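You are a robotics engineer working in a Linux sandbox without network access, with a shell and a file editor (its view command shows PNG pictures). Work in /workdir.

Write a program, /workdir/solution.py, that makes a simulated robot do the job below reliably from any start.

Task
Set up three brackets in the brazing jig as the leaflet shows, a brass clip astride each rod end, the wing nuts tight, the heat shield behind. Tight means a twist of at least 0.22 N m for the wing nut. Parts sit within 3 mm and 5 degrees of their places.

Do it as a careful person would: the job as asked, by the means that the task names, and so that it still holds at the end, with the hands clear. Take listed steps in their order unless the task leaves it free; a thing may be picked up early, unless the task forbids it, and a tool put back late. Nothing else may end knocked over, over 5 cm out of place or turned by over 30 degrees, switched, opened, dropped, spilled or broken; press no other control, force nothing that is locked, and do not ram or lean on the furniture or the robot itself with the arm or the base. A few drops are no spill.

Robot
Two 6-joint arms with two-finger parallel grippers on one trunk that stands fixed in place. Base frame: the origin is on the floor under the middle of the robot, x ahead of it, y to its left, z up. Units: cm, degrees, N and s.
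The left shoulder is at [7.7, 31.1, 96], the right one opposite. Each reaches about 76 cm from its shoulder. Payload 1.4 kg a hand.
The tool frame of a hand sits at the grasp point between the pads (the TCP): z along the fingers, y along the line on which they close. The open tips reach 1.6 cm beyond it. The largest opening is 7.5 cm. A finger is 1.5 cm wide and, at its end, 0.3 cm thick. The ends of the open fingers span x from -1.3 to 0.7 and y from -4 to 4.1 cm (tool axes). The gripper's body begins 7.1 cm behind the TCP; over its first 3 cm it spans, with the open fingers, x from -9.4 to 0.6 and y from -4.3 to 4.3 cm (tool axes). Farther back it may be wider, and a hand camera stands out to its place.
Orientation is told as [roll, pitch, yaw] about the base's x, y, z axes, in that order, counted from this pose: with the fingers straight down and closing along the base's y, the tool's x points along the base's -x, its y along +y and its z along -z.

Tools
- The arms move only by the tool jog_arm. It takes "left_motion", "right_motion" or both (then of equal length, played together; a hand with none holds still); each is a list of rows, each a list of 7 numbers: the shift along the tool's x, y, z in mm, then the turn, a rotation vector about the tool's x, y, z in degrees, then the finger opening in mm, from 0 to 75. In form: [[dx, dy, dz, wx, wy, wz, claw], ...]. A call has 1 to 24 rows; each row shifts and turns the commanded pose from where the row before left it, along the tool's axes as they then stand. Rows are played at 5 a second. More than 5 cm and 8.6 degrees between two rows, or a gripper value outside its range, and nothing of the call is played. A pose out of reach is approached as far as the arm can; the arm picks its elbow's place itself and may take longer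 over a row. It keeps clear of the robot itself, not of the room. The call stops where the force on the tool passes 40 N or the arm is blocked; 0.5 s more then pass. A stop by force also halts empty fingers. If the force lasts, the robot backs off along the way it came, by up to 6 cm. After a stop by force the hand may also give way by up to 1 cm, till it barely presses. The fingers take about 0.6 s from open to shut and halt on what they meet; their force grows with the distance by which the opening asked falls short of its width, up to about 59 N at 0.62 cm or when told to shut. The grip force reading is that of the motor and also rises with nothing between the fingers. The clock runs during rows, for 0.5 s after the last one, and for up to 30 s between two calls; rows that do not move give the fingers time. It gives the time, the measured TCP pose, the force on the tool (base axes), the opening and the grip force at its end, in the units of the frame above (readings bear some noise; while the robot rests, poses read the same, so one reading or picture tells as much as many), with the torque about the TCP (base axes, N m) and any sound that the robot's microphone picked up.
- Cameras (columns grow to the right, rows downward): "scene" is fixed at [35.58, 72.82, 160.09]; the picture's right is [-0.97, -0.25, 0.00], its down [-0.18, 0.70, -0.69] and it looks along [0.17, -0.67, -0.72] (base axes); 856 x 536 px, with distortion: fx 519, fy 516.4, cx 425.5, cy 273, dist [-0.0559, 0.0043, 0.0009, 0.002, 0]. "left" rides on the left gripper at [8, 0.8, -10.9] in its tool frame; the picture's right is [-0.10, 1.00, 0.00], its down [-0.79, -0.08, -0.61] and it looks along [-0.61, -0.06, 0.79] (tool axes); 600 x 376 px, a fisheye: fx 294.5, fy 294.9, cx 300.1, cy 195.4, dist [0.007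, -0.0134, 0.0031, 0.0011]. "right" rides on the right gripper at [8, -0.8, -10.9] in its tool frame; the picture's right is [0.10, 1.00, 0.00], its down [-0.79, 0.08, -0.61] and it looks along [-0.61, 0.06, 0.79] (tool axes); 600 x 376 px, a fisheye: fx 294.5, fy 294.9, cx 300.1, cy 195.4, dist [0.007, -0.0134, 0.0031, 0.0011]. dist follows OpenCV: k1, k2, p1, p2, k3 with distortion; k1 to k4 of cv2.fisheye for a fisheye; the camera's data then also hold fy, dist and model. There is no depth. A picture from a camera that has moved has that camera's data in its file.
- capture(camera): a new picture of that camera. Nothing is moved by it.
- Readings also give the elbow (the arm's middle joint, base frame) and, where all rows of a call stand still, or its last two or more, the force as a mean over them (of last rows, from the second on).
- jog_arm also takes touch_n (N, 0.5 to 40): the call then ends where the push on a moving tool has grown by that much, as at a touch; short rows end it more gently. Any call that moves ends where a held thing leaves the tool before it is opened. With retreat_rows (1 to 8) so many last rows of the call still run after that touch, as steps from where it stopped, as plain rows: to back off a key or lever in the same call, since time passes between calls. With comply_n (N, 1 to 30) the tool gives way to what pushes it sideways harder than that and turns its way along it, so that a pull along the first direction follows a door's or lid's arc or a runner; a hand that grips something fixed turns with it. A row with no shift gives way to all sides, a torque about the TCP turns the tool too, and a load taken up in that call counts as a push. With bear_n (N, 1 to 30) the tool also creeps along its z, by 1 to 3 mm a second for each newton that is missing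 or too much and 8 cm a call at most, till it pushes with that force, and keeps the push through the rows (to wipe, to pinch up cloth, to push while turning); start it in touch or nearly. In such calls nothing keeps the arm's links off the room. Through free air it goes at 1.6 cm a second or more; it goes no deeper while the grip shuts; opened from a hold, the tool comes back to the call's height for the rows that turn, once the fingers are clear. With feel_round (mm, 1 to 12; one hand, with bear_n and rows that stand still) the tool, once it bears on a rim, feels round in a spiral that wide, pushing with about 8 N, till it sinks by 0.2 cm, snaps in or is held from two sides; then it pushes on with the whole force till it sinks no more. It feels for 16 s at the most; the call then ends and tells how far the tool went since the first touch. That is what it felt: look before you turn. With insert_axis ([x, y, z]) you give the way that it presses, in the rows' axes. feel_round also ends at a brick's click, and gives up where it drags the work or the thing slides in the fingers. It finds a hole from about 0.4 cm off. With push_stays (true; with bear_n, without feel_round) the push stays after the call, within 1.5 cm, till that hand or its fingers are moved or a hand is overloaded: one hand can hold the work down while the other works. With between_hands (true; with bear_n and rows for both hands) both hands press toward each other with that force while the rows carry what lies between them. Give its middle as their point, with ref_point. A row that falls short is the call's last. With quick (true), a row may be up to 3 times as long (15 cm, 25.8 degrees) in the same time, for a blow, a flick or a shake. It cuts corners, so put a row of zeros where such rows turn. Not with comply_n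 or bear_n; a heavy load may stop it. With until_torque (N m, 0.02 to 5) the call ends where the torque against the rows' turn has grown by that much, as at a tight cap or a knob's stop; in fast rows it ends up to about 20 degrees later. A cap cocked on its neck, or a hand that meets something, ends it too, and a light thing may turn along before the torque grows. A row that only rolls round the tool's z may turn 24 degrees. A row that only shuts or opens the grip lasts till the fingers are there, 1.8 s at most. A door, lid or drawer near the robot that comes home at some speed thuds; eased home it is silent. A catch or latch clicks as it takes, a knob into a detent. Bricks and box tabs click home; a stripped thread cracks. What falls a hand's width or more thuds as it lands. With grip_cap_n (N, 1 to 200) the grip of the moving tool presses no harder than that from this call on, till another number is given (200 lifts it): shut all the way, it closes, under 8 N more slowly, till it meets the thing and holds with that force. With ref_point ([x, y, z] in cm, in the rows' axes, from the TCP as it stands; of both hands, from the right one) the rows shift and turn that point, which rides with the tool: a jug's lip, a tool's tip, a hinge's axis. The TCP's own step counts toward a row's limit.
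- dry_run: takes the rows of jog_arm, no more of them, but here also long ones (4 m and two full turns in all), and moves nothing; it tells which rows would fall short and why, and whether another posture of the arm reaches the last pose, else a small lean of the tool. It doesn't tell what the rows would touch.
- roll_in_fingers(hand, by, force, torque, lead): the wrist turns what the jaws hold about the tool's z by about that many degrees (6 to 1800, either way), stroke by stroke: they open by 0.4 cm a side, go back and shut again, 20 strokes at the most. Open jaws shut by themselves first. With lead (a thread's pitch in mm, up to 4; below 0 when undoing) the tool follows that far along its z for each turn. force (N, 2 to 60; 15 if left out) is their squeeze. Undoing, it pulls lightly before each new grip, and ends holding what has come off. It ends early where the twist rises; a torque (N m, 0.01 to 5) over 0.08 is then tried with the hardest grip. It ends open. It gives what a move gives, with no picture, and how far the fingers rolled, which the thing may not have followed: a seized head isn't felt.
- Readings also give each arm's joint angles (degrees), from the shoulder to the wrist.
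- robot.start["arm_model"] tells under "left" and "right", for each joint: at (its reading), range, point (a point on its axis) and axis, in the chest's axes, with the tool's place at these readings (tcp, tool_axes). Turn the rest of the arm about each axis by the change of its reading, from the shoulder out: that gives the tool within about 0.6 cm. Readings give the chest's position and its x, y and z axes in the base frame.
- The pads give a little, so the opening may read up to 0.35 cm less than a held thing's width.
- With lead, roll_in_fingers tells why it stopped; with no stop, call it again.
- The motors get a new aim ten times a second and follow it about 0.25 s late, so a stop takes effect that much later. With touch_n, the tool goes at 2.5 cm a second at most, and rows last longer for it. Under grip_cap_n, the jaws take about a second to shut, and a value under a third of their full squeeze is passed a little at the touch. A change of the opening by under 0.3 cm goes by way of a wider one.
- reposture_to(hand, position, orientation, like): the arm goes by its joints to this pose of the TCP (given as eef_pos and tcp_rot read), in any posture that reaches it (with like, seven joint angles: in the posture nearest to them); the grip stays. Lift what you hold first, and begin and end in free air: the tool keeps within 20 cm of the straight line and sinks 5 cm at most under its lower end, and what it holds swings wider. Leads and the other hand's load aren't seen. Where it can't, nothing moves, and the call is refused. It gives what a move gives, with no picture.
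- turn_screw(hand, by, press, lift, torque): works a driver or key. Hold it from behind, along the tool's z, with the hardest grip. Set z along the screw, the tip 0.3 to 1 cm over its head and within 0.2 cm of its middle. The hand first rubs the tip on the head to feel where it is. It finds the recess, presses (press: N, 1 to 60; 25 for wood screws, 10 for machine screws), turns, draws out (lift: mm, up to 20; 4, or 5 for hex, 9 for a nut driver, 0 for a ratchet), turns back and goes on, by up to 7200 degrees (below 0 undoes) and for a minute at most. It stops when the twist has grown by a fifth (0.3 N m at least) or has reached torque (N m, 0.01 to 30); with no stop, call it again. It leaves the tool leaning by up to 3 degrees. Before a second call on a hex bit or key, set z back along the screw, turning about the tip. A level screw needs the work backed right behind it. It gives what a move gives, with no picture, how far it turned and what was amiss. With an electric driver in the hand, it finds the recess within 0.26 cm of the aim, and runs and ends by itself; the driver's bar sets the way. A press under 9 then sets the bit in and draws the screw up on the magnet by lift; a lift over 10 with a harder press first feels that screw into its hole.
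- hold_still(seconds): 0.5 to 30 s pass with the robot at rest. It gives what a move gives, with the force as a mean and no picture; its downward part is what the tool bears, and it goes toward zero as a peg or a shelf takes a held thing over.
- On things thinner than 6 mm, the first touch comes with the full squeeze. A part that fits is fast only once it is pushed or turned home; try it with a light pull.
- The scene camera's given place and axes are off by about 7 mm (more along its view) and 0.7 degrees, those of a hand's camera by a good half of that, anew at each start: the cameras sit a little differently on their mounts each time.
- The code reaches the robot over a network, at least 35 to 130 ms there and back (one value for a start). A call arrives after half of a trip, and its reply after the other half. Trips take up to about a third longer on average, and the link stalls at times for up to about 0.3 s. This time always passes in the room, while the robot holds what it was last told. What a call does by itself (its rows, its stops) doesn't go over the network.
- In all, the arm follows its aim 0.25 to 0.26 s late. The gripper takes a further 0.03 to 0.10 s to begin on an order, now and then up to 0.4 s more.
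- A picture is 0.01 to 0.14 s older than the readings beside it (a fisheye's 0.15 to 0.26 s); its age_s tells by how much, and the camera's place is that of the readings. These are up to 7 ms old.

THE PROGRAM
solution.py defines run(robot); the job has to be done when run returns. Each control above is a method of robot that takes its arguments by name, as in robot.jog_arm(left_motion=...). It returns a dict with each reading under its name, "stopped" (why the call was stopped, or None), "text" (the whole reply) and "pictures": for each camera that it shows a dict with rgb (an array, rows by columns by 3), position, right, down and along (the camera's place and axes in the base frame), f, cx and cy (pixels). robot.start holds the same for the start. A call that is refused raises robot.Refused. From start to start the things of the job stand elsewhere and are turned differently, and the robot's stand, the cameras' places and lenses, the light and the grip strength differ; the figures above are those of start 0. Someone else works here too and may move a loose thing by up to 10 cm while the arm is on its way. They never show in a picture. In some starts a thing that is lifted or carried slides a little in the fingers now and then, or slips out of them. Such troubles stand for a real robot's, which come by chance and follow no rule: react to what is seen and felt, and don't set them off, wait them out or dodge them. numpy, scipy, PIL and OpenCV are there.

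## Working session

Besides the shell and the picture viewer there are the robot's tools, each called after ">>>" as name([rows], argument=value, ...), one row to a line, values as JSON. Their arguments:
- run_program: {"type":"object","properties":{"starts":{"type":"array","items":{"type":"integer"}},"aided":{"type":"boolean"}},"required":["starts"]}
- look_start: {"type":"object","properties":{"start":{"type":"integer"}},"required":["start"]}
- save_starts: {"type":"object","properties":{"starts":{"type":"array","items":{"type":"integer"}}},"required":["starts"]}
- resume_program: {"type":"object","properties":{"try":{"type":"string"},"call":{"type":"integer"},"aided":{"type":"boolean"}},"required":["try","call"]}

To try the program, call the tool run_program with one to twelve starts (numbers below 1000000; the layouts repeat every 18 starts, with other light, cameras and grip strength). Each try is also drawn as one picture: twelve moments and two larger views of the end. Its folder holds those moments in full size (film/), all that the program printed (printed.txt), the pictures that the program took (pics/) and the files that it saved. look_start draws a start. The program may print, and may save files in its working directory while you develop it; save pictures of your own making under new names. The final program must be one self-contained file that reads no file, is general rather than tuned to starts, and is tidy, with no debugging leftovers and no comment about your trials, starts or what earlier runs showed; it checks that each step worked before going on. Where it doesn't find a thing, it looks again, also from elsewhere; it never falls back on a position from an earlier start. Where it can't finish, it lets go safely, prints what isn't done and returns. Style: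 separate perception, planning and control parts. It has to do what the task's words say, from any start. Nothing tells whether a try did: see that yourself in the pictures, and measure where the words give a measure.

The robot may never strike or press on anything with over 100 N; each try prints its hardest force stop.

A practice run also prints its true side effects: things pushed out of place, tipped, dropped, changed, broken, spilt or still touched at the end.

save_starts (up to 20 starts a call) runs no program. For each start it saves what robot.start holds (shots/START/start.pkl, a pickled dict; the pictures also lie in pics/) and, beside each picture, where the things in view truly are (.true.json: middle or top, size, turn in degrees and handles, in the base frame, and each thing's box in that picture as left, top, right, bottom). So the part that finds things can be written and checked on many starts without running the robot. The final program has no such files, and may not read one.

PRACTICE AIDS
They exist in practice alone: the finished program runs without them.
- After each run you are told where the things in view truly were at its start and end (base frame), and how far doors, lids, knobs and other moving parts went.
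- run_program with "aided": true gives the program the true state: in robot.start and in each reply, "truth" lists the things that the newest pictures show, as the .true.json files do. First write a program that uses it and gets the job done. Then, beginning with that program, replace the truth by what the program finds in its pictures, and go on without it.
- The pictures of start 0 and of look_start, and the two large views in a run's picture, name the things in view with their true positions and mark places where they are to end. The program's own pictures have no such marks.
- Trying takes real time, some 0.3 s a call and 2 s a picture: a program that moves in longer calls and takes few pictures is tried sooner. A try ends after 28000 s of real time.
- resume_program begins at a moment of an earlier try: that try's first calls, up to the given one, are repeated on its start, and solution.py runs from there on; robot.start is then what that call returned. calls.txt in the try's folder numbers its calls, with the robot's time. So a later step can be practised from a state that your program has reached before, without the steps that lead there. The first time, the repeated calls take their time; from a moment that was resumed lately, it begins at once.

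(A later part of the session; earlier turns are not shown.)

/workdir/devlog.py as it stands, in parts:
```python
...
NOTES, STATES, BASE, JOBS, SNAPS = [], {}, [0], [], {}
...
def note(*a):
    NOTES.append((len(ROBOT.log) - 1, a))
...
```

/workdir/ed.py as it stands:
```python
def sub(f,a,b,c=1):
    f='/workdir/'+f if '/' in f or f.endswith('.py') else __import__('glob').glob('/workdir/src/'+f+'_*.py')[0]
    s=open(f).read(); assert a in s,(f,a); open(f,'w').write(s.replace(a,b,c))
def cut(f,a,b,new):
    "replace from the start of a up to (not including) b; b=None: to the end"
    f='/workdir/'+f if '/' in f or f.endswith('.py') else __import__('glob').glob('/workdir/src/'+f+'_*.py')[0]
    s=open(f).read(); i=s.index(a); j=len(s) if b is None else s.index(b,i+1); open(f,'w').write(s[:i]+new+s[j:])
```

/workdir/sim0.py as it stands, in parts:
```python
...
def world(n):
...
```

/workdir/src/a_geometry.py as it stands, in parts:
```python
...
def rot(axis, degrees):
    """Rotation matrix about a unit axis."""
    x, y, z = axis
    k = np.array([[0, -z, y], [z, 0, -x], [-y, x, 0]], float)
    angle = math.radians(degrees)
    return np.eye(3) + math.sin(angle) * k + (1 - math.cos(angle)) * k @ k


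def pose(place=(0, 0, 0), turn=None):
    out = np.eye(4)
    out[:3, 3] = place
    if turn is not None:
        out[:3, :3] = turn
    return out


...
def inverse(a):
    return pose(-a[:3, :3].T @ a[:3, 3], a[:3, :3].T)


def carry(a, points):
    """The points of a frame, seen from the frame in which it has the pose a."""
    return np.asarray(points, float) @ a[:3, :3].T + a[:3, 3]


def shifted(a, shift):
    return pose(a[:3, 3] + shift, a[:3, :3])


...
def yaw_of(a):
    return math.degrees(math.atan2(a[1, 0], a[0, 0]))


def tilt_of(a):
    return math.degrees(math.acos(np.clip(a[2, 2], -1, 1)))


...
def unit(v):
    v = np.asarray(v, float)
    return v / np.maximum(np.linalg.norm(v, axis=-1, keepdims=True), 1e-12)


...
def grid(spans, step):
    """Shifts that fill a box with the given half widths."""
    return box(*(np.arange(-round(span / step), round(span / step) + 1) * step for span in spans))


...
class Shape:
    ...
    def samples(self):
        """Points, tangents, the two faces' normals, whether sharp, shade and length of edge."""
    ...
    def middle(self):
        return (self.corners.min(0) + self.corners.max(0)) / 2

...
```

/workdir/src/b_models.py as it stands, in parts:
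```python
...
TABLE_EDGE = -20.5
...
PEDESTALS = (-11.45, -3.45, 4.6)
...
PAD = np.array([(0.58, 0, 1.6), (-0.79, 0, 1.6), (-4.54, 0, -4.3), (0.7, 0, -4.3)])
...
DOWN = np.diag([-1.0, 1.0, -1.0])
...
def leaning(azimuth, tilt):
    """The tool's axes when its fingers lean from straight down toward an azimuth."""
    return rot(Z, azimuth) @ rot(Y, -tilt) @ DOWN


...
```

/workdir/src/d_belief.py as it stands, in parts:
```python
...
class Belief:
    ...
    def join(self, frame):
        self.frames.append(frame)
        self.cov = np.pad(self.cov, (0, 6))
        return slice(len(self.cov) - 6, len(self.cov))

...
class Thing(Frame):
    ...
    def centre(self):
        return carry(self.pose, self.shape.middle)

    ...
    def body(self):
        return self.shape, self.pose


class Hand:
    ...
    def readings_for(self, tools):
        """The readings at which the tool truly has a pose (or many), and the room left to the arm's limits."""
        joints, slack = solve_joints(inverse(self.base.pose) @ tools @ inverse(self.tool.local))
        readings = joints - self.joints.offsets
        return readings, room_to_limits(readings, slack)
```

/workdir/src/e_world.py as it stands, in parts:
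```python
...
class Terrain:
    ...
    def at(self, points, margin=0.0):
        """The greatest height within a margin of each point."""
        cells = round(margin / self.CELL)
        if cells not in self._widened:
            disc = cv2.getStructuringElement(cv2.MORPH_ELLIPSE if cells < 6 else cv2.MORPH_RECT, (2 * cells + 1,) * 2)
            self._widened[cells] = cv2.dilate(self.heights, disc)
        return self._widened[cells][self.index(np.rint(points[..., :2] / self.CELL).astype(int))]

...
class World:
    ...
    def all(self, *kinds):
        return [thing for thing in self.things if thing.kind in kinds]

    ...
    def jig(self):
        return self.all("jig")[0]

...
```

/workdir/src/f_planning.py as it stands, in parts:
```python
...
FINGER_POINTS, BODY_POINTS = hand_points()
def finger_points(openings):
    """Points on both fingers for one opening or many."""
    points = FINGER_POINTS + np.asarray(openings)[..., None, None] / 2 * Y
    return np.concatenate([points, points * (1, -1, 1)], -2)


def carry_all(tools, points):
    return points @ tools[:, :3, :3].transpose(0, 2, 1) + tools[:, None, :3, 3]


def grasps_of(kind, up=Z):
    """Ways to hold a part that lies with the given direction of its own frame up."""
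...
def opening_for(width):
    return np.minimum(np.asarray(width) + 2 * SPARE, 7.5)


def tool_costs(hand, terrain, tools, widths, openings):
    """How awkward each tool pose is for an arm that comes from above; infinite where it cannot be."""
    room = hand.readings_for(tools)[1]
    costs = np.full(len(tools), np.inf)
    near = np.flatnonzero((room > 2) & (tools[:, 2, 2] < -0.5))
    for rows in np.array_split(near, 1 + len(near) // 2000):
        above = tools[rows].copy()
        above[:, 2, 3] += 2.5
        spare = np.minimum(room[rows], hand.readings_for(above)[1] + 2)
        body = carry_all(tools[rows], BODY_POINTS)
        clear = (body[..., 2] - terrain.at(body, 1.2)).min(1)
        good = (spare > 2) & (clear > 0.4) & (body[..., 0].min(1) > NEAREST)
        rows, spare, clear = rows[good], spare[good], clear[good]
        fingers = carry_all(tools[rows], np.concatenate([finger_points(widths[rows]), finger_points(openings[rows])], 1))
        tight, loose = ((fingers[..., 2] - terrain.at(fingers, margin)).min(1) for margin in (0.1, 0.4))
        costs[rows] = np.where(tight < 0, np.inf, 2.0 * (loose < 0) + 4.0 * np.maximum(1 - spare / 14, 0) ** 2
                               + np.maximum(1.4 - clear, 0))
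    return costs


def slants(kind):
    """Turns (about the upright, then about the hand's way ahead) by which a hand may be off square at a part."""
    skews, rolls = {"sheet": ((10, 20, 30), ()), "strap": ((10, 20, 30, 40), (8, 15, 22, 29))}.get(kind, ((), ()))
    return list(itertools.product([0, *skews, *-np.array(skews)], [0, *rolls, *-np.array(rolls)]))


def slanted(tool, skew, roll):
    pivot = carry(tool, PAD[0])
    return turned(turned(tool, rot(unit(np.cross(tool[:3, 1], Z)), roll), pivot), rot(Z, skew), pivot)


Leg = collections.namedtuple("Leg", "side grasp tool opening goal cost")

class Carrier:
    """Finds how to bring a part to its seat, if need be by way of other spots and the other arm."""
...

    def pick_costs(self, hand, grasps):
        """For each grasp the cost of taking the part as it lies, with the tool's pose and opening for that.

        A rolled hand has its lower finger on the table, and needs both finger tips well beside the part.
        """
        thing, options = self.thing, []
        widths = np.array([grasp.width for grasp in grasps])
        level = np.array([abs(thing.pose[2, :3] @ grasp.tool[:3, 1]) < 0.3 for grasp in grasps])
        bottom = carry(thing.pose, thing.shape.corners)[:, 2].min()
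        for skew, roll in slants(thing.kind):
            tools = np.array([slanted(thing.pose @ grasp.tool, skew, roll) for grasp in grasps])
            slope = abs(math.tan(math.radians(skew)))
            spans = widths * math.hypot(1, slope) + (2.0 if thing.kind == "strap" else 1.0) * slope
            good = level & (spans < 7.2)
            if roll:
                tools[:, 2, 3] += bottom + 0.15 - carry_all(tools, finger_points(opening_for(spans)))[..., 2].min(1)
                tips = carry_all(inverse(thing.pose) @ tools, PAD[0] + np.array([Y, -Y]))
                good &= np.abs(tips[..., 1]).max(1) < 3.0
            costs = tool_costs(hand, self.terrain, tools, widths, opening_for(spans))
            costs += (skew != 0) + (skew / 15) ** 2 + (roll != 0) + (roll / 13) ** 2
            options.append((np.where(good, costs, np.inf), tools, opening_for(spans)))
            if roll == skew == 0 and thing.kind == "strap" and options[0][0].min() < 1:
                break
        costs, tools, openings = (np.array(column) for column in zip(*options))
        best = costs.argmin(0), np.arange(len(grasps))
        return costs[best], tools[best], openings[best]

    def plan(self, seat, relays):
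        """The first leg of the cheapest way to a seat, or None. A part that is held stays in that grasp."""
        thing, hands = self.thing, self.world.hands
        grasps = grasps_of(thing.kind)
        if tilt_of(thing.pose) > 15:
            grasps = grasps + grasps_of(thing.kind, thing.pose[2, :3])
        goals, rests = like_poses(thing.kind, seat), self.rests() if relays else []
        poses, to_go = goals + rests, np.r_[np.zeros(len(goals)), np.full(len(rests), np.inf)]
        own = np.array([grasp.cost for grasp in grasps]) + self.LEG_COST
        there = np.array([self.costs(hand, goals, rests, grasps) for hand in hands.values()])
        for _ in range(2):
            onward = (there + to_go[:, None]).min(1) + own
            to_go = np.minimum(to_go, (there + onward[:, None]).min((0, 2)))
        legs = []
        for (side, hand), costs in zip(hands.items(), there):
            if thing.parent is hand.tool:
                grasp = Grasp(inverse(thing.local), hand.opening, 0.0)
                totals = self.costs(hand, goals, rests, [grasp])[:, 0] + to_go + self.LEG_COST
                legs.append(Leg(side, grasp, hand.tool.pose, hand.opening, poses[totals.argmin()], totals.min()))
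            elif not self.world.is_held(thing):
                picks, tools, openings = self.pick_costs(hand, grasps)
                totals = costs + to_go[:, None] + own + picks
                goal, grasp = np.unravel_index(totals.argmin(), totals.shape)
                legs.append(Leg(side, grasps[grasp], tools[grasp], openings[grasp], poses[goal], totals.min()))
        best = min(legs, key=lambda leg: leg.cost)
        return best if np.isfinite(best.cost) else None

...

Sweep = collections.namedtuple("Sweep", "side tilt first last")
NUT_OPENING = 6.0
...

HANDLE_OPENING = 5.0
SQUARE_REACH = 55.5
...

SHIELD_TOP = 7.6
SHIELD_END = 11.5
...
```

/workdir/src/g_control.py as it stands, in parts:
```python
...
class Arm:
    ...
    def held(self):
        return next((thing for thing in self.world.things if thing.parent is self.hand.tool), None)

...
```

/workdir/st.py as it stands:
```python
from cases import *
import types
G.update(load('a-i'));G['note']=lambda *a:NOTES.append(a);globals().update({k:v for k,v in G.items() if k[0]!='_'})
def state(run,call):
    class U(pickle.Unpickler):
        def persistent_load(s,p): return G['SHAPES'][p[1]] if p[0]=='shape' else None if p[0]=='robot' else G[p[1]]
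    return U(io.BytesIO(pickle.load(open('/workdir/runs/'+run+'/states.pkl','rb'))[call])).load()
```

```bash
cd /workdir; cp -r src bak/src_1830; cat > e.py <<'E'
from ed import *
cut('f','def slanted(tool, skew, roll):','Leg = collections','''def slanted(tools, skew, roll):
    """Tool poses after such a turn about their finger tips."""
    rolls = Rotation.from_rotvec(roll * unit(np.cross(tools[:, :3, 1], Z)), degrees=True).as_matrix()
    out = tools.copy()
    out[:, :3, :3] = rot(Z, skew) @ rolls @ tools[:, :3, :3]
    out[:, :3, 3] += (tools - out)[:, :3, :3] @ PAD[0]
    return out


''')
cut('f','    def pick_costs(self, hand, grasps):','    def plan(self, seat, relays):','''    def picks(self, grasps):
        """Slant by slant, the tool poses in which the part can be taken as it lies, with their openings and costs.

        A rolled hand has its lower finger on the table, and needs both finger tips well beside the part.
        """
        thing = self.thing
        square, widths = thing.pose @ np.array([grasp.tool for grasp in grasps]), np.array([grasp.width for grasp in grasps])
        bottom = carry(thing.pose, thing.shape.corners)[:, 2].min()
        for skew, roll in slants(thing.kind):
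            tools, slope = slanted(square, skew, roll), abs(math.tan(math.radians(skew)))
            spans = widths * math.hypot(1, slope) + (2.0 if thing.kind == "strap" else 1.0) * slope
            good = (np.abs(square[:, 2, 1]) < 0.3) & (spans < 7.2)
            if roll:
                tools[:, 2, 3] += bottom + 0.15 - carry_all(tools, finger_points(opening_for(spans)))[..., 2].min(1)
                tips = carry_all(inverse(thing.pose) @ tools, PAD[0] + np.array([Y, -Y]))
                good &= np.abs(tips[..., 1]).max(1) < 3.0
            cost = (skew != 0) + (skew / 15) ** 2 + (roll != 0) + (roll / 13) ** 2
            yield tools, widths, opening_for(spans), np.where(good, cost, np.inf)

    def pick_costs(self, hand, grasps):
        """For each grasp the least cost of taking the part, with the tool's pose and opening for that."""
        options = []
        for tools, widths, openings, costs in self.picks(grasps):
            options.append((costs + tool_costs(hand, self.terrain, tools, widths, openings), tools, openings))
            if self.thing.kind == "strap" and options[0][0].min() < 1:
                break
        costs, tools, openings = (np.array(column) for column in zip(*options))
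        best = costs.argmin(0), np.arange(len(grasps))
        return costs[best], tools[best], openings[best]

''')
sub('f','''Sweep = collections.namedtuple''','''Slide = collections.namedtuple("Slide", "side tool shift")


def presses_on(world, thing):
    """Poses of the shut fingers with their tips on top of a part, and the cost of each."""
    terrain, points, tools, costs = world.terrain(), finger_points(0.0), [], []
    top = carry(thing.pose, thing.shape.corners)[:, 2].max()
    spots = thing.centre + grid((2.4, 2.4, 0), 0.4)
    spots = spots[np.min([terrain.at(spots + step) for step in grid((0.3, 0.3, 0), 0.3)], 0) > top - 0.2]
    for azimuth, tilt, roll in itertools.product(range(-60, 61, 10), range(20, 60, 5), (0, 90, -90, 105, -105)):
        axes = leaning(azimuth, tilt) @ rot(Z, roll)
        tips = points @ axes.T
        touch = tips[tips[:, 2] < tips[:, 2].min() + 0.1].mean(0)
        for spot in spots:
            tools.append(pose(np.r_[spot[:2] - touch[:2], top + 0.05 - tips[:, 2].min()], axes))
            costs.append(np.linalg.norm((spot - thing.centre)[:2]))
    return np.array(tools).reshape(-1, 4, 4), np.array(costs)


def plan_slide(world, thing):
    """How to slide a part that cannot be gripped to a spot where it can; None if there is no way."""
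    carrier, grasps, found = Carrier(world, thing), grasps_of(thing.kind, thing.pose[2, :3]), []
    terrain, corners = carrier.terrain, carry(thing.pose, thing.shape.samples[0])
    picks, widths, openings, slant_costs = (np.concatenate(column) for column in zip(*carrier.picks(grasps)))
    pick_costs = slant_costs + np.resize([grasp.cost for grasp in grasps], len(picks))
    useful = pick_costs < 12
    shifts = [shift for shift in grid((8, 8, 0), 1.0) if 2 < np.linalg.norm(shift) <= 8 and all(
        terrain.at(corners + share * shift, margin).max() < corners[:, 2].min() + 0.3
        for share, margin in ((0.2, 0.0), (0.4, 0.2), (0.6, 0.4), (0.8, 0.5), (1.0, 0.5)))]

    def costs_after(hand, shift, tools, *spans):
        return tool_costs(hand, terrain, pose(shift) @ tools, *spans)

    presses, press_costs = presses_on(world, thing)
    for side, hand in world.hands.items():
        costs = press_costs + tool_costs(hand, terrain, presses, *np.zeros((2, len(presses))))
        best = np.argsort(costs)[:min(np.isfinite(costs).sum(), 200)]
        for shift in shifts if len(best) else ():
            ways = costs[best] + np.max([costs_after(hand, share * shift, presses[best], *np.zeros((2, len(best))))
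                                         for share in (0.5, 1.0)], 0)
            if np.isfinite(ways).any():
                then = pick_costs[useful] + costs_after(hand, shift, picks[useful], widths[useful], openings[useful])
                found.append((ways.min() + then.min() + 0.3 * np.linalg.norm(shift), Slide(side, presses[best[ways.argmin()]], shift)))
                note("slide", shift, ways.min(), then.min())
    cost, slide = min(found, key=lambda pair: pair[0], default=(np.inf, None))
    return slide if np.isfinite(cost) else None


Sweep = collections.namedtuple''')
E
python3 e.py; cat > t41.py <<'E'
from st import *
for run,call in (('033_start4',134),('033_start7',135)):
    J=state(run,call);W=J.world;far=max(W.all('strap'),key=lambda t:t.centre[0])
    NOTES.clear();t=time.time();s=plan_slide(W,far);print(run,time.time()-t,far.centre,yaw_of(far.pose))
    rows=sorted([n for n in NOTES if n[0]=='slide'],key=lambda n:n[2]+n[3])
    for n in rows[:12]: print(n[1],round(n[2],1),round(n[3],1))
    print(len(rows))
    if s: print(s.side,s.shift,carry(s.tool,PAD[:2]),180-tilt_of(s.tool),W.hands[s.side].readings_for(s.tool))
E
python3 t41.py
```

```text
Traceback (most recent call last):
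  File "/workdir/t41.py", line 4, in <module>
    NOTES.clear();t=time.time();s=plan_slide(W,far);print(run,time.time()-t,far.centre,yaw_of(far.pose))
                                  ~~~~~~~~~~^^^^^^^
  File "/workdir/src/f_planning.py", line 305, in plan_slide
    note("slide", shift, ways.min(), then.min())
    ^^^^
NameError: name 'note' is not defined. Did you mean: 'None'?
```

```bash
cd /workdir; cat cases.py | head -30; sed -i 's/^G.update(load(.a-i.));G\[.note.\]=lambda \*a:NOTES.append(a);/G.update(load("a-i"));G["note"]=G["rot"].__globals__["note"]=lambda *a:NOTES.append(a);/' st.py; python3 t41.py
```

```text
from dev import *
import io,zlib,functools
G=load('a-f');G['note']=lambda *a:NOTES.append(a);NOTES=[];globals().update({k:v for k,v in G.items() if k[0]!='_'})
@functools.cache
def rundata(run):
    d,L,N=runlog(run);caps=[i for i,l in enumerate(L) if l[0]=='capture']
    fs=sorted(glob.glob(d+'/pics/*.png'),key=lambda x:int(x.split('/')[-1].split('_')[0]));fs=fs[len(fs)-len(caps):]
    return L,dict(zip(caps,fs)),pickle.load(open(d+'/cases.pkl','rb'))
class U(pickle.Unpickler):
    def persistent_load(s,p): return SHAPES[p[1]] if p[0]=='shape' else G[p[1]]
def cases(run,names=None,kinds=None,calls=None):
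    L,F,C=rundata(run)
    for i,name,kind,blob in C:
        if (names and name not in names) or (kinds and kind not in kinds) or (calls and i not in calls): continue
        W,args=U(io.BytesIO(zlib.decompress(blob))).load();side=L[i][1]['camera']
        view=View(dict(L[i][2]['pictures'][side],rgb=cv2.imread(F[i])[...,::-1].copy()),W.hands[side])
        NOTES.clear();yield i,name,W,view,args
def zoom(view,W,centre,bodies,half=40,size=240,txt='',without=()):
    px=view.pixels(np.array(centre))[0];O=[Outline(view.picture,view.camera.pose,bodies,W.screens(view,centre,3,without))] if bodies else []
    im=draw(view.picture,O,size/2/half,(px[0]-half,px[1]-half,px[0]+half,px[1]+half));im=cv2.resize(im,(size,size));cv2.putText(im,txt,(3,14),0,.45,(0,255,255),1);return im
033_start4 1.9296159744262695 [ 70.57 -26.08  74.72] 175.9531967832518
[-2. -1.  0.] 2.8 13.3
[ 2. -1.  0.] 5.3 11.2
[ 2. -2.  0.] 5.9 10.7
3
right [-2. -1.  0.] [[ 70.38 -26.91  75.93]
 [ 70.83 -28.18  75.68]] 45.0 (array([-8.11, 75.27, 49.13, 17.59, 26.55, 73.26]), np.float64(12.741129465518895))
033_start7 1.7467103004455566 [ 70.36 -21.4   74.68] 82.24602960776375
0
```

```bash
cd /workdir; cat > t42.py <<'E'
from st import *
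ims=[]
for run,call in (('033_start4',134),('033_start7',135)):
    J=state(run,call);W=J.world;far=max(W.all('strap'),key=lambda t:t.centre[0])
    T=W.terrain();hand=W.hands['right']
    print(run,[(t.kind,t.pose[:3,3].round(1),round(yaw_of(t.pose))) for t in W.all('jig','rod board')],hand.base.pose[:3,3])
    H=T.heights[450:750,300:700]   # x 55..85, y -50..-10
    im=cv2.applyColorMap(np.clip((H-74)*30,0,255).astype(np.uint8),cv2.COLORMAP_TURBO)[::-1,::-1].copy()
    P,C=presses_on(W,far);terr=W.terrain([far]);z=np.zeros(len(P))
    c=C+tool_costs(hand,terr,P,z,z);print(len(P),np.isfinite(c).sum(),np.sort(c)[:5])
    best=np.argsort(c)[:min(np.isfinite(c).sum(),400)]
    car=Carrier(W,far);grasps=grasps_of('strap',far.pose[2,:3])
    picks,widths,openings,sc=(np.concatenate(col) for col in zip(*car.picks(grasps)));pc=sc+np.resize([g.cost for g in grasps],len(picks));u=pc<12
    corners=carry(far.pose,far.shape.samples[0])
    print('dy:   ',' '.join('%9d'%dy for dy in range(2,-13,-2)))
    for dx in range(4,-9,-1):
        row=''
        for dy in range(2,-13,-2):
            s=np.array([dx,dy,0.]);free=terr.at(corners+s,.2).max()<74.4
            if not free: row+='        # ';continue
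            a=(c[best]+tool_costs(hand,terr,pose(s)@P[best],z[best],z[best])).min();b=(pc[u]+tool_costs(hand,terr,pose(s)@picks[u],widths[u],openings[u])).min()
            row+='%4.1f/%4.1f '%(a,b)
        print('%3d   '%dx,row)
    ims.append(cv2.resize(im,None,fx=1.5,fy=1.5))
cv2.imwrite('v/a.png',np.hstack(ims))
E
python3 t42.py
```

```text
033_start4 [('jig', array([ 55.4, -10.8,  81.2]), 0), ('rod board', array([ 54.7, -43.1,  74.9]), -1)] [  5.69 -30.15  95.91]
22880 39 [2.41 2.69 2.81 2.84 2.91]
dy:            2         0        -2        -4        -6        -8       -10       -12
  4     inf/ inf  inf/ inf  inf/12.9  inf/13.0  inf/ 8.0  inf/ 8.5  inf/ 7.8  inf/ 7.9 
  3     inf/ inf  inf/ inf  inf/11.1  inf/10.2  inf/ 5.1  inf/ 4.2  inf/ 3.4  inf/ 3.9 
  2     inf/ inf  4.9/ inf  5.9/10.7  inf/ 6.3  inf/ 4.5  inf/ 3.0  inf/ 2.7  inf/ 2.9 
  1     inf/ inf  3.5/ inf         #         #         #         #         #         # 
  0     inf/ inf  2.8/ inf         #         #         #         #         #         # 
 -1     inf/ inf  3.2/ inf         #         #         #         #         #         # 
 -2     inf/ inf  7.4/ inf         #         #         #         #         #         # 
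 -3            #         #         #         #         #         #         #         # 
 -4            #         #         #         #         #         #         #         # 
 -5            #         #         #         #         #         #         #         # 
 -6            #         #         #         #         #         #         #         # 
 -7            #         #         #         #         #         #         #         # 
 -8            #         #         #         #         #         #         #         # 
033_start7 [('jig', array([55.4, -5.8, 81.2]), 0), ('rod board', array([ 54.3, -37.9,  74.9]), 2)] [  5.38 -30.17  95.86]
22880 6 [4.35 4.39 4.65 5.23 5.41]
dy:            2         0        -2        -4        -6        -8       -10       -12
  4     inf/ inf  inf/ inf  inf/ inf  inf/ 8.9  inf/ 7.3  inf/ 3.7  inf/ 2.3  inf/ 2.3 
  3     inf/ inf  inf/ inf  inf/11.8  inf/ 7.4         #         #         #         # 
  2     inf/ inf  inf/ inf  inf/14.4         #         #         #         #         # 
  1     inf/ inf  inf/ inf  inf/10.8         #         #         #         #         # 
  0     inf/ inf  7.4/ inf  6.5/12.1         #         #         #         #         # 
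 -1            #         #         #         #         #         #         #         # 
 -2            #         #         #         #         #         #         #         # 
 -3            #         #         #         #         #         #         #         # 
 -4            #         #         #         #         #         #         #         # 
 -5            #         #         #         #         #         #         #         # 
 -6            #         #         #         #         #         #         #         # 
 -7            #         #         #         #         #         #         #         # 
 -8            #         #         #         #         #         #         #         # 
```

```bash
cd /workdir; cat > t43.py <<'E'
from st import *
import itertools
rng=np.random.default_rng(0)
for run,call in (('033_start4',134),('033_start7',135)):
  for away in (0,1):
    J=state(run,call);W=J.world;far=max(W.all('strap'),key=lambda t:t.centre[0])
    if away: W.slide(W.all('rod board')[0],pose((-10,0,0)),W.all('rod board')[0].pose)
    hand=W.hands['right'];terr=W.terrain([far])
    car=Carrier(W,far);grasps=grasps_of('strap',far.pose[2,:3])
    picks,widths,openings,sc=(np.concatenate(col) for col in zip(*car.picks(grasps)));pc=sc+np.resize([g.cost for g in grasps],len(picks));u=pc<20
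    print(run,'away',away,'pick',(pc[u]+tool_costs(hand,terr,picks[u],widths[u],openings[u])).min())
    n=200000;A=np.c_[rng.uniform(-20,70,n),rng.uniform(20,70,n),rng.uniform(-140,140,n)]
    R=Rotation.from_euler('ZY',np.c_[A[:,0],-A[:,1]],degrees=True).as_matrix()@DOWN@Rotation.from_euler('z',A[:,2:],degrees=True).as_matrix()
    tips=finger_points(0.0);tips=tips[tips[:,2]>1.5]@R.transpose(0,2,1);low=tips[np.arange(n),tips[...,2].argmin(1)]
    for along in (-2,0,2):
        spot=carry(far.pose,(0,along,1.38));T=np.tile(np.eye(4),(n,1,1));T[:,:3,:3]=R;T[:,:3,3]=spot-low
        room=hand.readings_for(T)[1];k=np.flatnonzero(room>2);body=carry_all(T[k],BODY_POINTS);F=carry_all(T[k],finger_points(0.))
        out=''
        for m in (1.2,.6):
            clear=np.minimum((body[...,2]-terr.at(body,m)).min(1),(F[...,2]-terr.at(F,.4)).min(1)+.5);q=np.minimum(clear/1.0,room[k]/8);b=q.argmax()
            out+=' | m%.1f n%d clear %.1f room %.0f %s'%(m,(clear>.4).sum(),clear[b],room[k][b],A[k][b].round())
        print('  ',spot.round(1),out)
E
python3 t43.py
```

```text
033_start4 away 0 pick inf
   [ 70.7 -24.1  75.4]  | m1.2 n0 clear -1.0 room 2 [ 53.  42. -49.] | m0.6 n0 clear -0.5 room 3 [-4. 29. 89.]
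   [ 70.6 -26.1  75.4]  | m1.2 n0 clear 0.2 room 3 [ 64.  60. -43.] | m0.6 n10 clear 0.6 room 4 [ 55.  53. -23.]
   [ 70.4 -28.1  75.4]  | m1.2 n858 clear 1.2 room 9 [ 50.  51. -30.] | m0.6 n1650 clear 1.4 room 13 [ 47.  52. -25.]
033_start4 away 1 pick inf
   [ 70.7 -24.1  75.4]  | m1.2 n0 clear -1.0 room 2 [ 52.  40. -52.] | m0.6 n0 clear -0.7 room 2 [ 49.  38. -56.]
   [ 70.6 -26.1  75.4]  | m1.2 n3 clear 0.4 room 3 [ 62.  60. -35.] | m0.6 n47 clear 0.7 room 5 [ 55.  57. -17.]
   [ 70.4 -28.1  75.4]  | m1.2 n1446 clear 1.5 room 12 [ 36.  49. 111.] | m0.6 n2471 clear 1.8 room 13 [ 49.  54. -26.]
033_start7 away 0 pick inf
   [ 72.3 -21.7  75.4]  | m1.2 n1 clear 0.4 room 4 [ 38.  52. 105.] | m0.6 n21 clear 1.0 room 6 [ 34.  49. 106.]
   [ 70.4 -21.4  75.4]  | m1.2 n8 clear 0.5 room 6 [ 65.  58. -44.] | m0.6 n76 clear 0.8 room 6 [ 65.  58. -44.]
   [ 68.4 -21.1  75.4]  | m1.2 n0 clear -1.6 room 2 [ 65.  47. -35.] | m0.6 n0 clear -1.6 room 2 [ 65.  47. -35.]
033_start7 away 1 pick inf
   [ 72.3 -21.7  75.4]  | m1.2 n11 clear 0.7 room 5 [ 39.  53. 111.] | m0.6 n150 clear 1.0 room 8 [ 36.  52. 111.]
   [ 70.4 -21.4  75.4]  | m1.2 n40 clear 0.7 room 6 [ 63.  59. -33.] | m0.6 n203 clear 0.9 room 7 [ 63.  59. -38.]
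   [ 68.4 -21.1  75.4]  | m1.2 n0 clear -1.0 room 3 [ 66.  59. -17.] | m0.6 n0 clear -1.0 room 3 [ 66.  59. -17.]
```

```bash
cd /workdir; cat > e.py <<'E'
from ed import *
sub('f','def tool_costs(hand, terrain, tools, widths, openings):','def tool_costs(hand, terrain, tools, widths, openings, margin=1.2):')
sub('f','''        clear = (body[..., 2] - terrain.at(body, 1.2)).min(1)
        good = (spare''','''        clear = (body[..., 2] - terrain.at(body, margin)).min(1)
        good = (spare''')
sub('f','''terrain.at(fingers, margin)).min(1) for margin in (0.1, 0.4))''','''terrain.at(fingers, gap)).min(1) for gap in (0.1, 0.4))''')
cut('f','def presses_on(world, thing):','Sweep = collections','''def presses_on(world, thing):
    """Poses of the shut fingers with their tips on top of a part, and how far from its middle they touch."""
    terrain, top = world.terrain(), carry(thing.pose, thing.shape.corners)[:, 2].max()
    spots = carry(pose(thing.centre, rot(Z, yaw_of(thing.pose))), grid((2.1, 2.1, 0), 0.7))
    spots = spots[np.min([terrain.at(spots + step) for step in grid((0.4, 0.4, 0), 0.4)], 0) > top - 0.2]
    axes = np.array([leaning(azimuth, tilt) @ rot(Z, roll) for azimuth, tilt, roll
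                     in itertools.product(range(-65, 66, 5), range(23, 60, 4), range(-120, 121, 15))])
    tips = np.r_[PAD[:2] + 0.3 * Y, PAD[:2] - 0.3 * Y] @ axes.transpose(0, 2, 1)
    lowest = tips[np.arange(len(axes)), tips[..., 2].argmin(1)]
    tools = np.tile(np.eye(4), (len(spots), len(axes), 1, 1))
    tools[..., :3, :3], tools[..., :3, 3] = axes, (spots * (1, 1, 0) + (top + 0.05) * Z)[:, None] - lowest
    return tools.reshape(-1, 4, 4), np.repeat(np.linalg.norm(spots - thing.centre, axis=1), len(axes))


def plan_slide(world, thing):
    """How to slide a part that cannot be gripped to a spot where it can; None if there is no way."""
    carrier, grasps, found = Carrier(world, thing), grasps_of(thing.kind, thing.pose[2, :3]), []
    terrain, edges = carrier.terrain, carry(thing.pose, thing.shape.samples[0])
    *picks, pick_costs = (np.concatenate(column) for column in zip(*carrier.picks(grasps)))
    pick_costs += np.resize([grasp.cost for grasp in grasps], len(pick_costs))
    picks, pick_costs = [column[pick_costs < 8] for column in picks], pick_costs[pick_costs < 8]
    shifts = [shift for shift in grid((12, 12, 0), 1.5) if 2 < np.linalg.norm(shift) <= 13 and all(
        terrain.at(edges + share * shift, min(share, 0.5)).max() < edges[:, 2].min() + 0.3 for share in np.linspace(0.1, 1, 10))]

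    def costs(hand, tools, shift):
        return tool_costs(hand, terrain, pose(shift) @ tools, *np.zeros((2, len(tools))), margin=0.8)

    presses, off_centre = presses_on(world, thing)
    for side, hand in world.hands.items():
        first = costs(hand, presses, np.zeros(3)) + 0.3 * off_centre
        best = np.argsort(first)[:min(np.isfinite(first).sum(), 100)]
        for shift in shifts if len(best) else ():
            ways = first[best] + np.max([costs(hand, presses[best], share * shift) for share in (0.3, 0.6, 1.0)], 0)
            if np.isfinite(ways).any():
                then = (pick_costs + tool_costs(hand, terrain, pose(shift) @ picks[0], *picks[1:])).min()
                found.append((ways.min() + then + 0.1 * np.linalg.norm(shift), Slide(side, presses[best[ways.argmin()]], shift)))
                note("slide", shift, ways.min(), then)
    cost, slide = min(found, key=lambda pair: pair[0], default=(np.inf, None))
    return slide if np.isfinite(cost) else None


''')
E
python3 e.py; cat > t41.py <<'E'
from st import *
for run,call in (('033_start4',134),('033_start7',135)):
  for away in ((0,0,0),(-6,0,0),(-10,0,0),(-14,0,0),(0,-8,0)):
    J=state(run,call);W=J.world;far=max(W.all('strap'),key=lambda t:t.centre[0])
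    W.slide(W.all('rod board')[0],pose(away),W.all('rod board')[0].pose)
    NOTES.clear();t=time.time();s=plan_slide(W,far);print(run,away,'%.1fs'%(time.time()-t),len(NOTES),end=' ')
    rows=sorted([n for n in NOTES if n[0]=='slide'],key=lambda n:n[2]+n[3])
    for n in rows[:4]: print(n[1][:2],round(n[2],1),round(n[3],1),end=' | ')
    print()
    if s: print('     ',s.side,s.shift,carry(s.tool,PAD[0]),round(180-tilt_of(s.tool)),W.hands[s.side].readings_for(s.tool),W.hands[s.side].readings_for(shifted(s.tool,s.shift))[1])
E
python3 t41.py
```

```text
033_start4 (0, 0, 0) 1.9s 3 [ 1.5 -1.5] 2.1 9.9 | [ 3.  -1.5] 4.4 inf | [3. 0.] 4.9 inf | 
      right [ 1.5 -1.5  0. ] [ 70.67 -28.3   75.6 ] 55 (array([ -5.52,  69.  ,  59.01,   9.79,  40.01, -67.49]), np.float64(21.965834925220662)) 11.568605069832955
033_start4 (-6, 0, 0) 2.9s 28 [-3. -9.] 1.2 0.4 | [ -3. -12.] 1.2 0.4 | [ -3.  -10.5] 1.5 0.4 | [-1.5 -9. ] 1.5 0.4 | 
      right [-3. -9.  0.] [ 70.67 -28.2   75.65] 55 (array([ -6.97,  72.85,  50.9 ,  22.45,  47.13, -94.78]), np.float64(14.230726263212759)) 10.003085723615214
033_start4 (-10, 0, 0) 3.2s 32 [ -4.5 -10.5] 1.2 0.4 | [ -4.5 -12. ] 1.2 0.4 | [-3. -9.] 1.2 0.4 | [ -3.  -10.5] 1.2 0.4 | 
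      right [-3. -9.  0.] [ 70.68 -28.28  75.6 ] 55 (array([ -6.36,  72.01,  51.99,  17.69,  43.8 , -73.4 ]), np.float64(15.189053122506309)) 16.959944740058717
033_start4 (-14, 0, 0) 3.2s 32 [ -4.5 -12. ] 0.6 0.4 | [ -4.5 -10.5] 0.6 0.4 | [-3. -9.] 0.6 0.4 | [ -3.  -10.5] 0.6 0.4 | 
      right [-3. -9.  0.] [ 70.68 -28.28  75.6 ] 55 (array([ -6.36,  72.01,  51.99,  17.69,  43.8 , -73.4 ]), np.float64(15.189053122506309)) 16.959944740058717
033_start4 (0, -8, 0) 2.6s 24 [-3. -9.] 0.8 2.5 | [-3.  -7.5] 0.8 2.7 | [ 0.  -7.5] 1.6 2.0 | [-1.5 -9. ] 1.4 2.6 | 
      right [-3. -9.  0.] [ 70.4  -27.93  75.65] 55 (array([-8.21, 75.6 , 47.56, 10.78, 34.79, 14.01]), np.float64(11.471383026947692)) 13.976038011359606
033_start7 (0, 0, 0) 1.6s 0 
033_start7 (-6, 0, 0) 1.9s 4 [ -1.5 -10.5] 4.2 0.7 | [ 0. -6.] 5.2 3.8 | [ 0.  -4.5] 4.5 6.1 | [ 0. -3.] 4.3 8.4 | 
      right [ -1.5 -10.5   0. ] [ 72.06 -20.43  75.94] 51 (array([-2.75, 81.38, 41.37, 14.  , 28.25, 80.03]), np.float64(6.923891010172866)) 4.331986121541448
033_start7 (-10, 0, 0) 2.0s 8 [ -1.5 -10.5] 4.2 0.7 | [ -1.5 -12. ] 6.1 0.7 | [ 0.  -7.5] 5.7 2.5 | [ 0. -6.] 4.9 3.8 | 
      right [ -1.5 -10.5   0. ] [ 72.06 -20.43  75.94] 51 (array([-2.75, 81.38, 41.37, 14.  , 28.25, 80.03]), np.float64(6.923891010172866)) 4.331986121541448
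033_start7 (-14, 0, 0) 2.0s 8 [ -1.5 -10.5] 4.2 0.7 | [ -1.5 -12. ] 6.1 0.7 | [ 0.  -7.5] 5.7 2.3 | [ 0. -6.] 4.9 3.8 | 
      right [ -1.5 -10.5   0. ] [ 72.06 -20.43  75.94] 51 (array([-2.75, 81.38, 41.37, 14.  , 28.25, 80.03]), np.float64(6.923891010172866)) 4.331986121541448
033_start7 (0, -8, 0) 1.7s 3 [ 0. -6.] 5.9 3.8 | [ 0.  -4.5] 5.2 6.1 | [ 0. -3.] 4.5 8.4 | 
      right [ 0. -6.  0.] [ 72.06 -20.43  75.94] 51 (array([-2.75, 81.38, 41.37, 14.  , 28.25, 80.03]), np.float64(6.923891010172866)) 2.002262520688035
```

```bash
cd /workdir; cat > e.py <<'E'
from ed import *
sub('f','''    cost, slide = min(found, key=lambda pair: pair[0], default=(np.inf, None))
    return slide if np.isfinite(cost) else None''','''    cost, slide = min(found, key=lambda pair: pair[0], default=(np.inf, None))
    return slide if np.isfinite(cost) else None''')
cut('f','HANDLE_OPENING = 5.0','SHIELD_TOP = 7.6','''# By which arm a board is slid, and the middles and width of the ribs by which it can be held.
Handle = collections.namedtuple("Handle", "side xs ys width opening")
HANDLES = {"sheet board": Handle("left", PEDESTALS, (3.6, 5.0, 6.5), 2.48, 5.0),
           "rod board": Handle("right", (2.5,), (0.0, -3.0, 3.0), 0.96, 3.0)}
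SQUARE_REACH = 55.5


def board_shift(world, board, ahead):
    """How far to draw a board for a square grip on what lies some way ahead of its middle.

    The middle stays well on the table.
    """
    nearest = max(SQUARE_REACH - ahead, world.jig.pose[0, 3] + TABLE_EDGE + 4.5)
    return min(nearest - board.pose[0, 3], 0.0) * X


def board_grip(world, board, shift):
    """The tool's pose, in a board's frame, on a free rib by which the board can be shifted."""
    handle, terrain, found = HANDLES[board.kind], world.terrain(), []
    hand = world.hands[handle.side]
    for x, y, azimuth, tilt in itertools.product(handle.xs, handle.ys, (90, -90), range(-10, 40, 10)):
        axes = leaning(azimuth, tilt)
        pad = PAD @ axes.T
        grip = pose((x, y, 0.2) - pad[pad[:, 2].argmin()], axes)
        tools = np.array([shifted(board.pose @ grip, share * shift) for share in (0, 0.5, 1)])
        cost = tool_costs(hand, terrain, tools[:1], np.array([handle.width + 0.9]), np.array([handle.opening]))[0]
        room, body = hand.readings_for(tools)[1].min(), carry_all(tools, BODY_POINTS)
        if np.isfinite(cost) and room > 4 and (body[..., 2] - terrain.at(body, 1.2)).min() > 0.4:
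            found.append((cost + abs(tilt) / 15 + abs(y) / 3 - min(room, 20) / 5 - x / 10, grip))
    return min(found, key=lambda pair: pair[0])[1] if found else None


''')
E
python3 e.py; cat > t44.py <<'E'
from sim0 import *
rot.__globals__['note']=lambda *a:N.append(a);N=[]
for n in map(int,sys.argv[1:]):
    W=world(n);B=W.all('rod board')[0]
    for t in W.all('rod'): W.things.remove(t)
    for far in W.all('strap'):
      if far.centre[2]<75.3:
        print(n,'jig',W.jig.pose[:2,3].round(1),'board',B.pose[:2,3].round(1),'strap',far.centre.round(1),round(yaw_of(far.pose)+90),round(tilt_of(far.pose)))
        if far.centre[0]<W.jig.pose[0,3]+5: continue
        for away in (0,1):
            if away:
                s=board_shift(W,B,10);g=board_grip(W,B,s);print('   shift',s[0].round(1),'grip',g is not None and (g[:3,3].round(1),W.hands['right'].readings_for(B.pose@g)[1].round()))
                W.slide(B,pose(s),B.pose)
            c=Carrier(W,far);gr=grasps_of('strap',far.pose[2,:3]);p,T,o=c.pick_costs(W.hands['right'],gr);p=p+[g.cost for g in gr];N.clear();s=plan_slide(W,far)
            r=sorted(N,key=lambda n:n[2]+n[3])[:1]
            print('   away',away,'pick %.1f'%p.min(),'slide',[(x[1][:2],round(x[2],1),round(x[3],1)) for x in r])
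E
python3 t44.py $(seq 0 17)
```

```text
0 jig [62.1 -4.4] board [ 61.7 -37.7] strap [ 48.6 -53.5  74.7] -31 0
1 jig [55.5  4.4] board [ 55.1 -28.6] strap [39.7 -1.5 74.7] 121 0
1 jig [55.5  4.4] board [ 55.1 -28.6] strap [ 41.2 -44.   74.7] -19 0
1 jig [55.5  4.4] board [ 55.1 -28.6] strap [ 56.2 -45.7  74.7] -84 0
2 jig [44.3 -4.3] board [ 43.9 -37.3] strap [ 26.7 -35.3  74.7] 89 0
2 jig [44.3 -4.3] board [ 43.9 -37.3] strap [ 30.2 -52.8  74.7] 147 0
2 jig [44.3 -4.3] board [ 43.9 -37.3] strap [ 64.5 -31.9  74.7] 126 0
   away 0 pick 0.4 slide [(array([-1.5,  6. ]), np.float64(0.0), np.float64(0.3))]
   shift 0.0 grip (array([2.5, 0.6, 1.8]), np.float64(25.0))
   away 1 pick 0.4 slide [(array([-1.5,  6. ]), np.float64(0.0), np.float64(0.3))]
3 jig [50.5 -5.6] board [ 50.1 -38.6] strap [ 51.  -56.6  74.7] -19 0
3 jig [50.5 -5.6] board [ 50.1 -38.6] strap [ 67.9 -18.8  74.7] 174 0
   away 0 pick 12.9 slide [(array([ 0., -6.]), np.float64(0.7), np.float64(3.7))]
   shift -4.6 grip (array([2.5, 0.6, 1.8]), np.float64(24.0))
   away 1 pick 12.8 slide [(array([ -1.5, -12. ]), np.float64(1.4), np.float64(0.7))]
3 jig [50.5 -5.6] board [ 45.5 -38.6] strap [ 39.2 -50.2  75.2] 270 7
4 jig [ 55.3 -10. ] board [ 54.9 -42.9] strap [ 70.7 -25.9  74.7] 266 0
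   away 0 pick 12.6 slide [(array([ 1.5, -1.5]), np.float64(1.4), np.float64(9.5))]
   shift -9.4 grip (array([ 2.5, -0.5,  1.9]), np.float64(8.0))
   away 1 pick 11.9 slide [(array([ -4.5, -10.5]), np.float64(0.6), np.float64(0.4))]
5 jig [61.6 -4.9] board [ 61.2 -37.8] strap [ 46.2 -55.5  74.7] -70 0
5 jig [61.6 -4.9] board [ 61.2 -37.8] strap [ 59.2 -56.5  74.7] 180 0
6 jig [57.5  5.6] board [ 57.1 -27.5] strap [ 39.7 -17.   75.1] -83 31
6 jig [57.5  5.6] board [ 57.1 -27.5] strap [ 49.4 -44.8  74.7] 107 0
7 jig [54.9 -4.4] board [ 54.5 -37.7] strap [ 70.5 -21.2  74.7] -8 0
   away 0 pick 9.2 slide [(array([ 1.5, -1.5]), np.float64(1.5), np.float64(8.1))]
   shift -9.0 grip (array([2.5, 0.6, 1.8]), np.float64(13.0))
   away 1 pick 9.2 slide [(array([ -3., -12.]), np.float64(0.0), np.float64(0.7))]
7 jig [54.9 -4.4] board [ 45.5 -37.7] strap [ 43.9 -55.5  74.7] 46 0
8 jig [49.7 -6.1] board [ 49.3 -38.6] strap [36.8 -8.6 74.7] 108 0
8 jig [49.7 -6.1] board [ 49.3 -38.6] strap [ 43.1 -55.8  74.7] 22 0
9 jig [49.8 -4.7] board [ 49.4 -38.1] strap [ 36.7 -54.9  74.7] 155 0
9 jig [49.8 -4.7] board [ 49.4 -38.1] strap [ 67.4 -32.2  75. ] 87 90
   away 0 pick 0.4 slide []
   shift -3.9 grip (array([2.5, 0.6, 1.8]), np.float64(21.0))
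   away 1 pick 0.4 slide []
10 jig [60.5 -5.6] board [ 60.1 -38.6] strap [ 43.  -19.1  74.7] 222 0
10 jig [60.5 -5.6] board [ 60.1 -38.6] strap [ 48.3 -53.2  75.1] 217 30
11 jig [57.4  0.9] board [ 57.  -32.4] strap [ 41.8 -48.9  74.7] 202 0
11 jig [57.4  0.9] board [ 57.  -32.4] strap [ 53.3 -50.6  74.7] -22 0
12 jig [56.5  0.5] board [ 56.1 -32.4] strap [ 40.7 -13.5  74.7] 107 0
12 jig [56.5  0.5] board [ 56.1 -32.4] strap [ 49.9 -49.1  74.7] -23 0
12 jig [56.5  0.5] board [ 56.1 -32.4] strap [ 39.2 -32.   75.1] 89 31
13 jig [55.5  4.4] board [ 55.1 -28.6] strap [ 71.3 -11.7  74.7] 237 0
   away 0 pick 7.0 slide [(array([ 1.5, -1.5]), np.float64(1.0), np.float64(5.2))]
   shift -9.6 grip (array([ 2.5, -0.6,  1.8]), np.float64(8.0))
   away 1 pick 7.0 slide [(array([-6. , -7.5]), np.float64(0.4), np.float64(1.0))]
13 jig [55.5  4.4] board [ 45.5 -28.6] strap [ 50.9 -43.7  75.1] 100 8
13 jig [55.5  4.4] board [ 45.5 -28.6] strap [ 36.8 -40.9  74.7] -80 0
14 jig [58.8 -6.2] board [ 58.4 -39.1] strap [ 44.1 -14.   74.7] 42 0
14 jig [58.8 -6.2] board [ 58.4 -39.1] strap [ 46.2 -22.4  74.7] -75 0
15 jig [ 60.5 -10.6] board [ 60.1 -43.6] strap [ 48.2 -57.6  74.7] 174 0
15 jig [ 60.5 -10.6] board [ 60.1 -43.6] strap [ 45.5 -24.9  74.7] 29 0
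16 jig [62.  -4.1] board [ 61.6 -37.2] strap [44.2 -8.7 74.7] 103 0
16 jig [62.  -4.1] board [ 61.6 -37.2] strap [ 78.6 -12.9  74.7] 153 0
   away 0 pick inf slide []
   shift -15.6 grip False
   away 1 pick inf slide []
16 jig [62.  -4.1] board [ 46.  -37.2] strap [ 46.2 -54.6  74.7] 131 0
17 jig [55.5  9.4] board [ 55.1 -23.6] strap [41.3 -9.1 74.7] 172 0
17 jig [55.5  9.4] board [ 55.1 -23.6] strap [ 50.7 -36.9  75.2] 244 9
```

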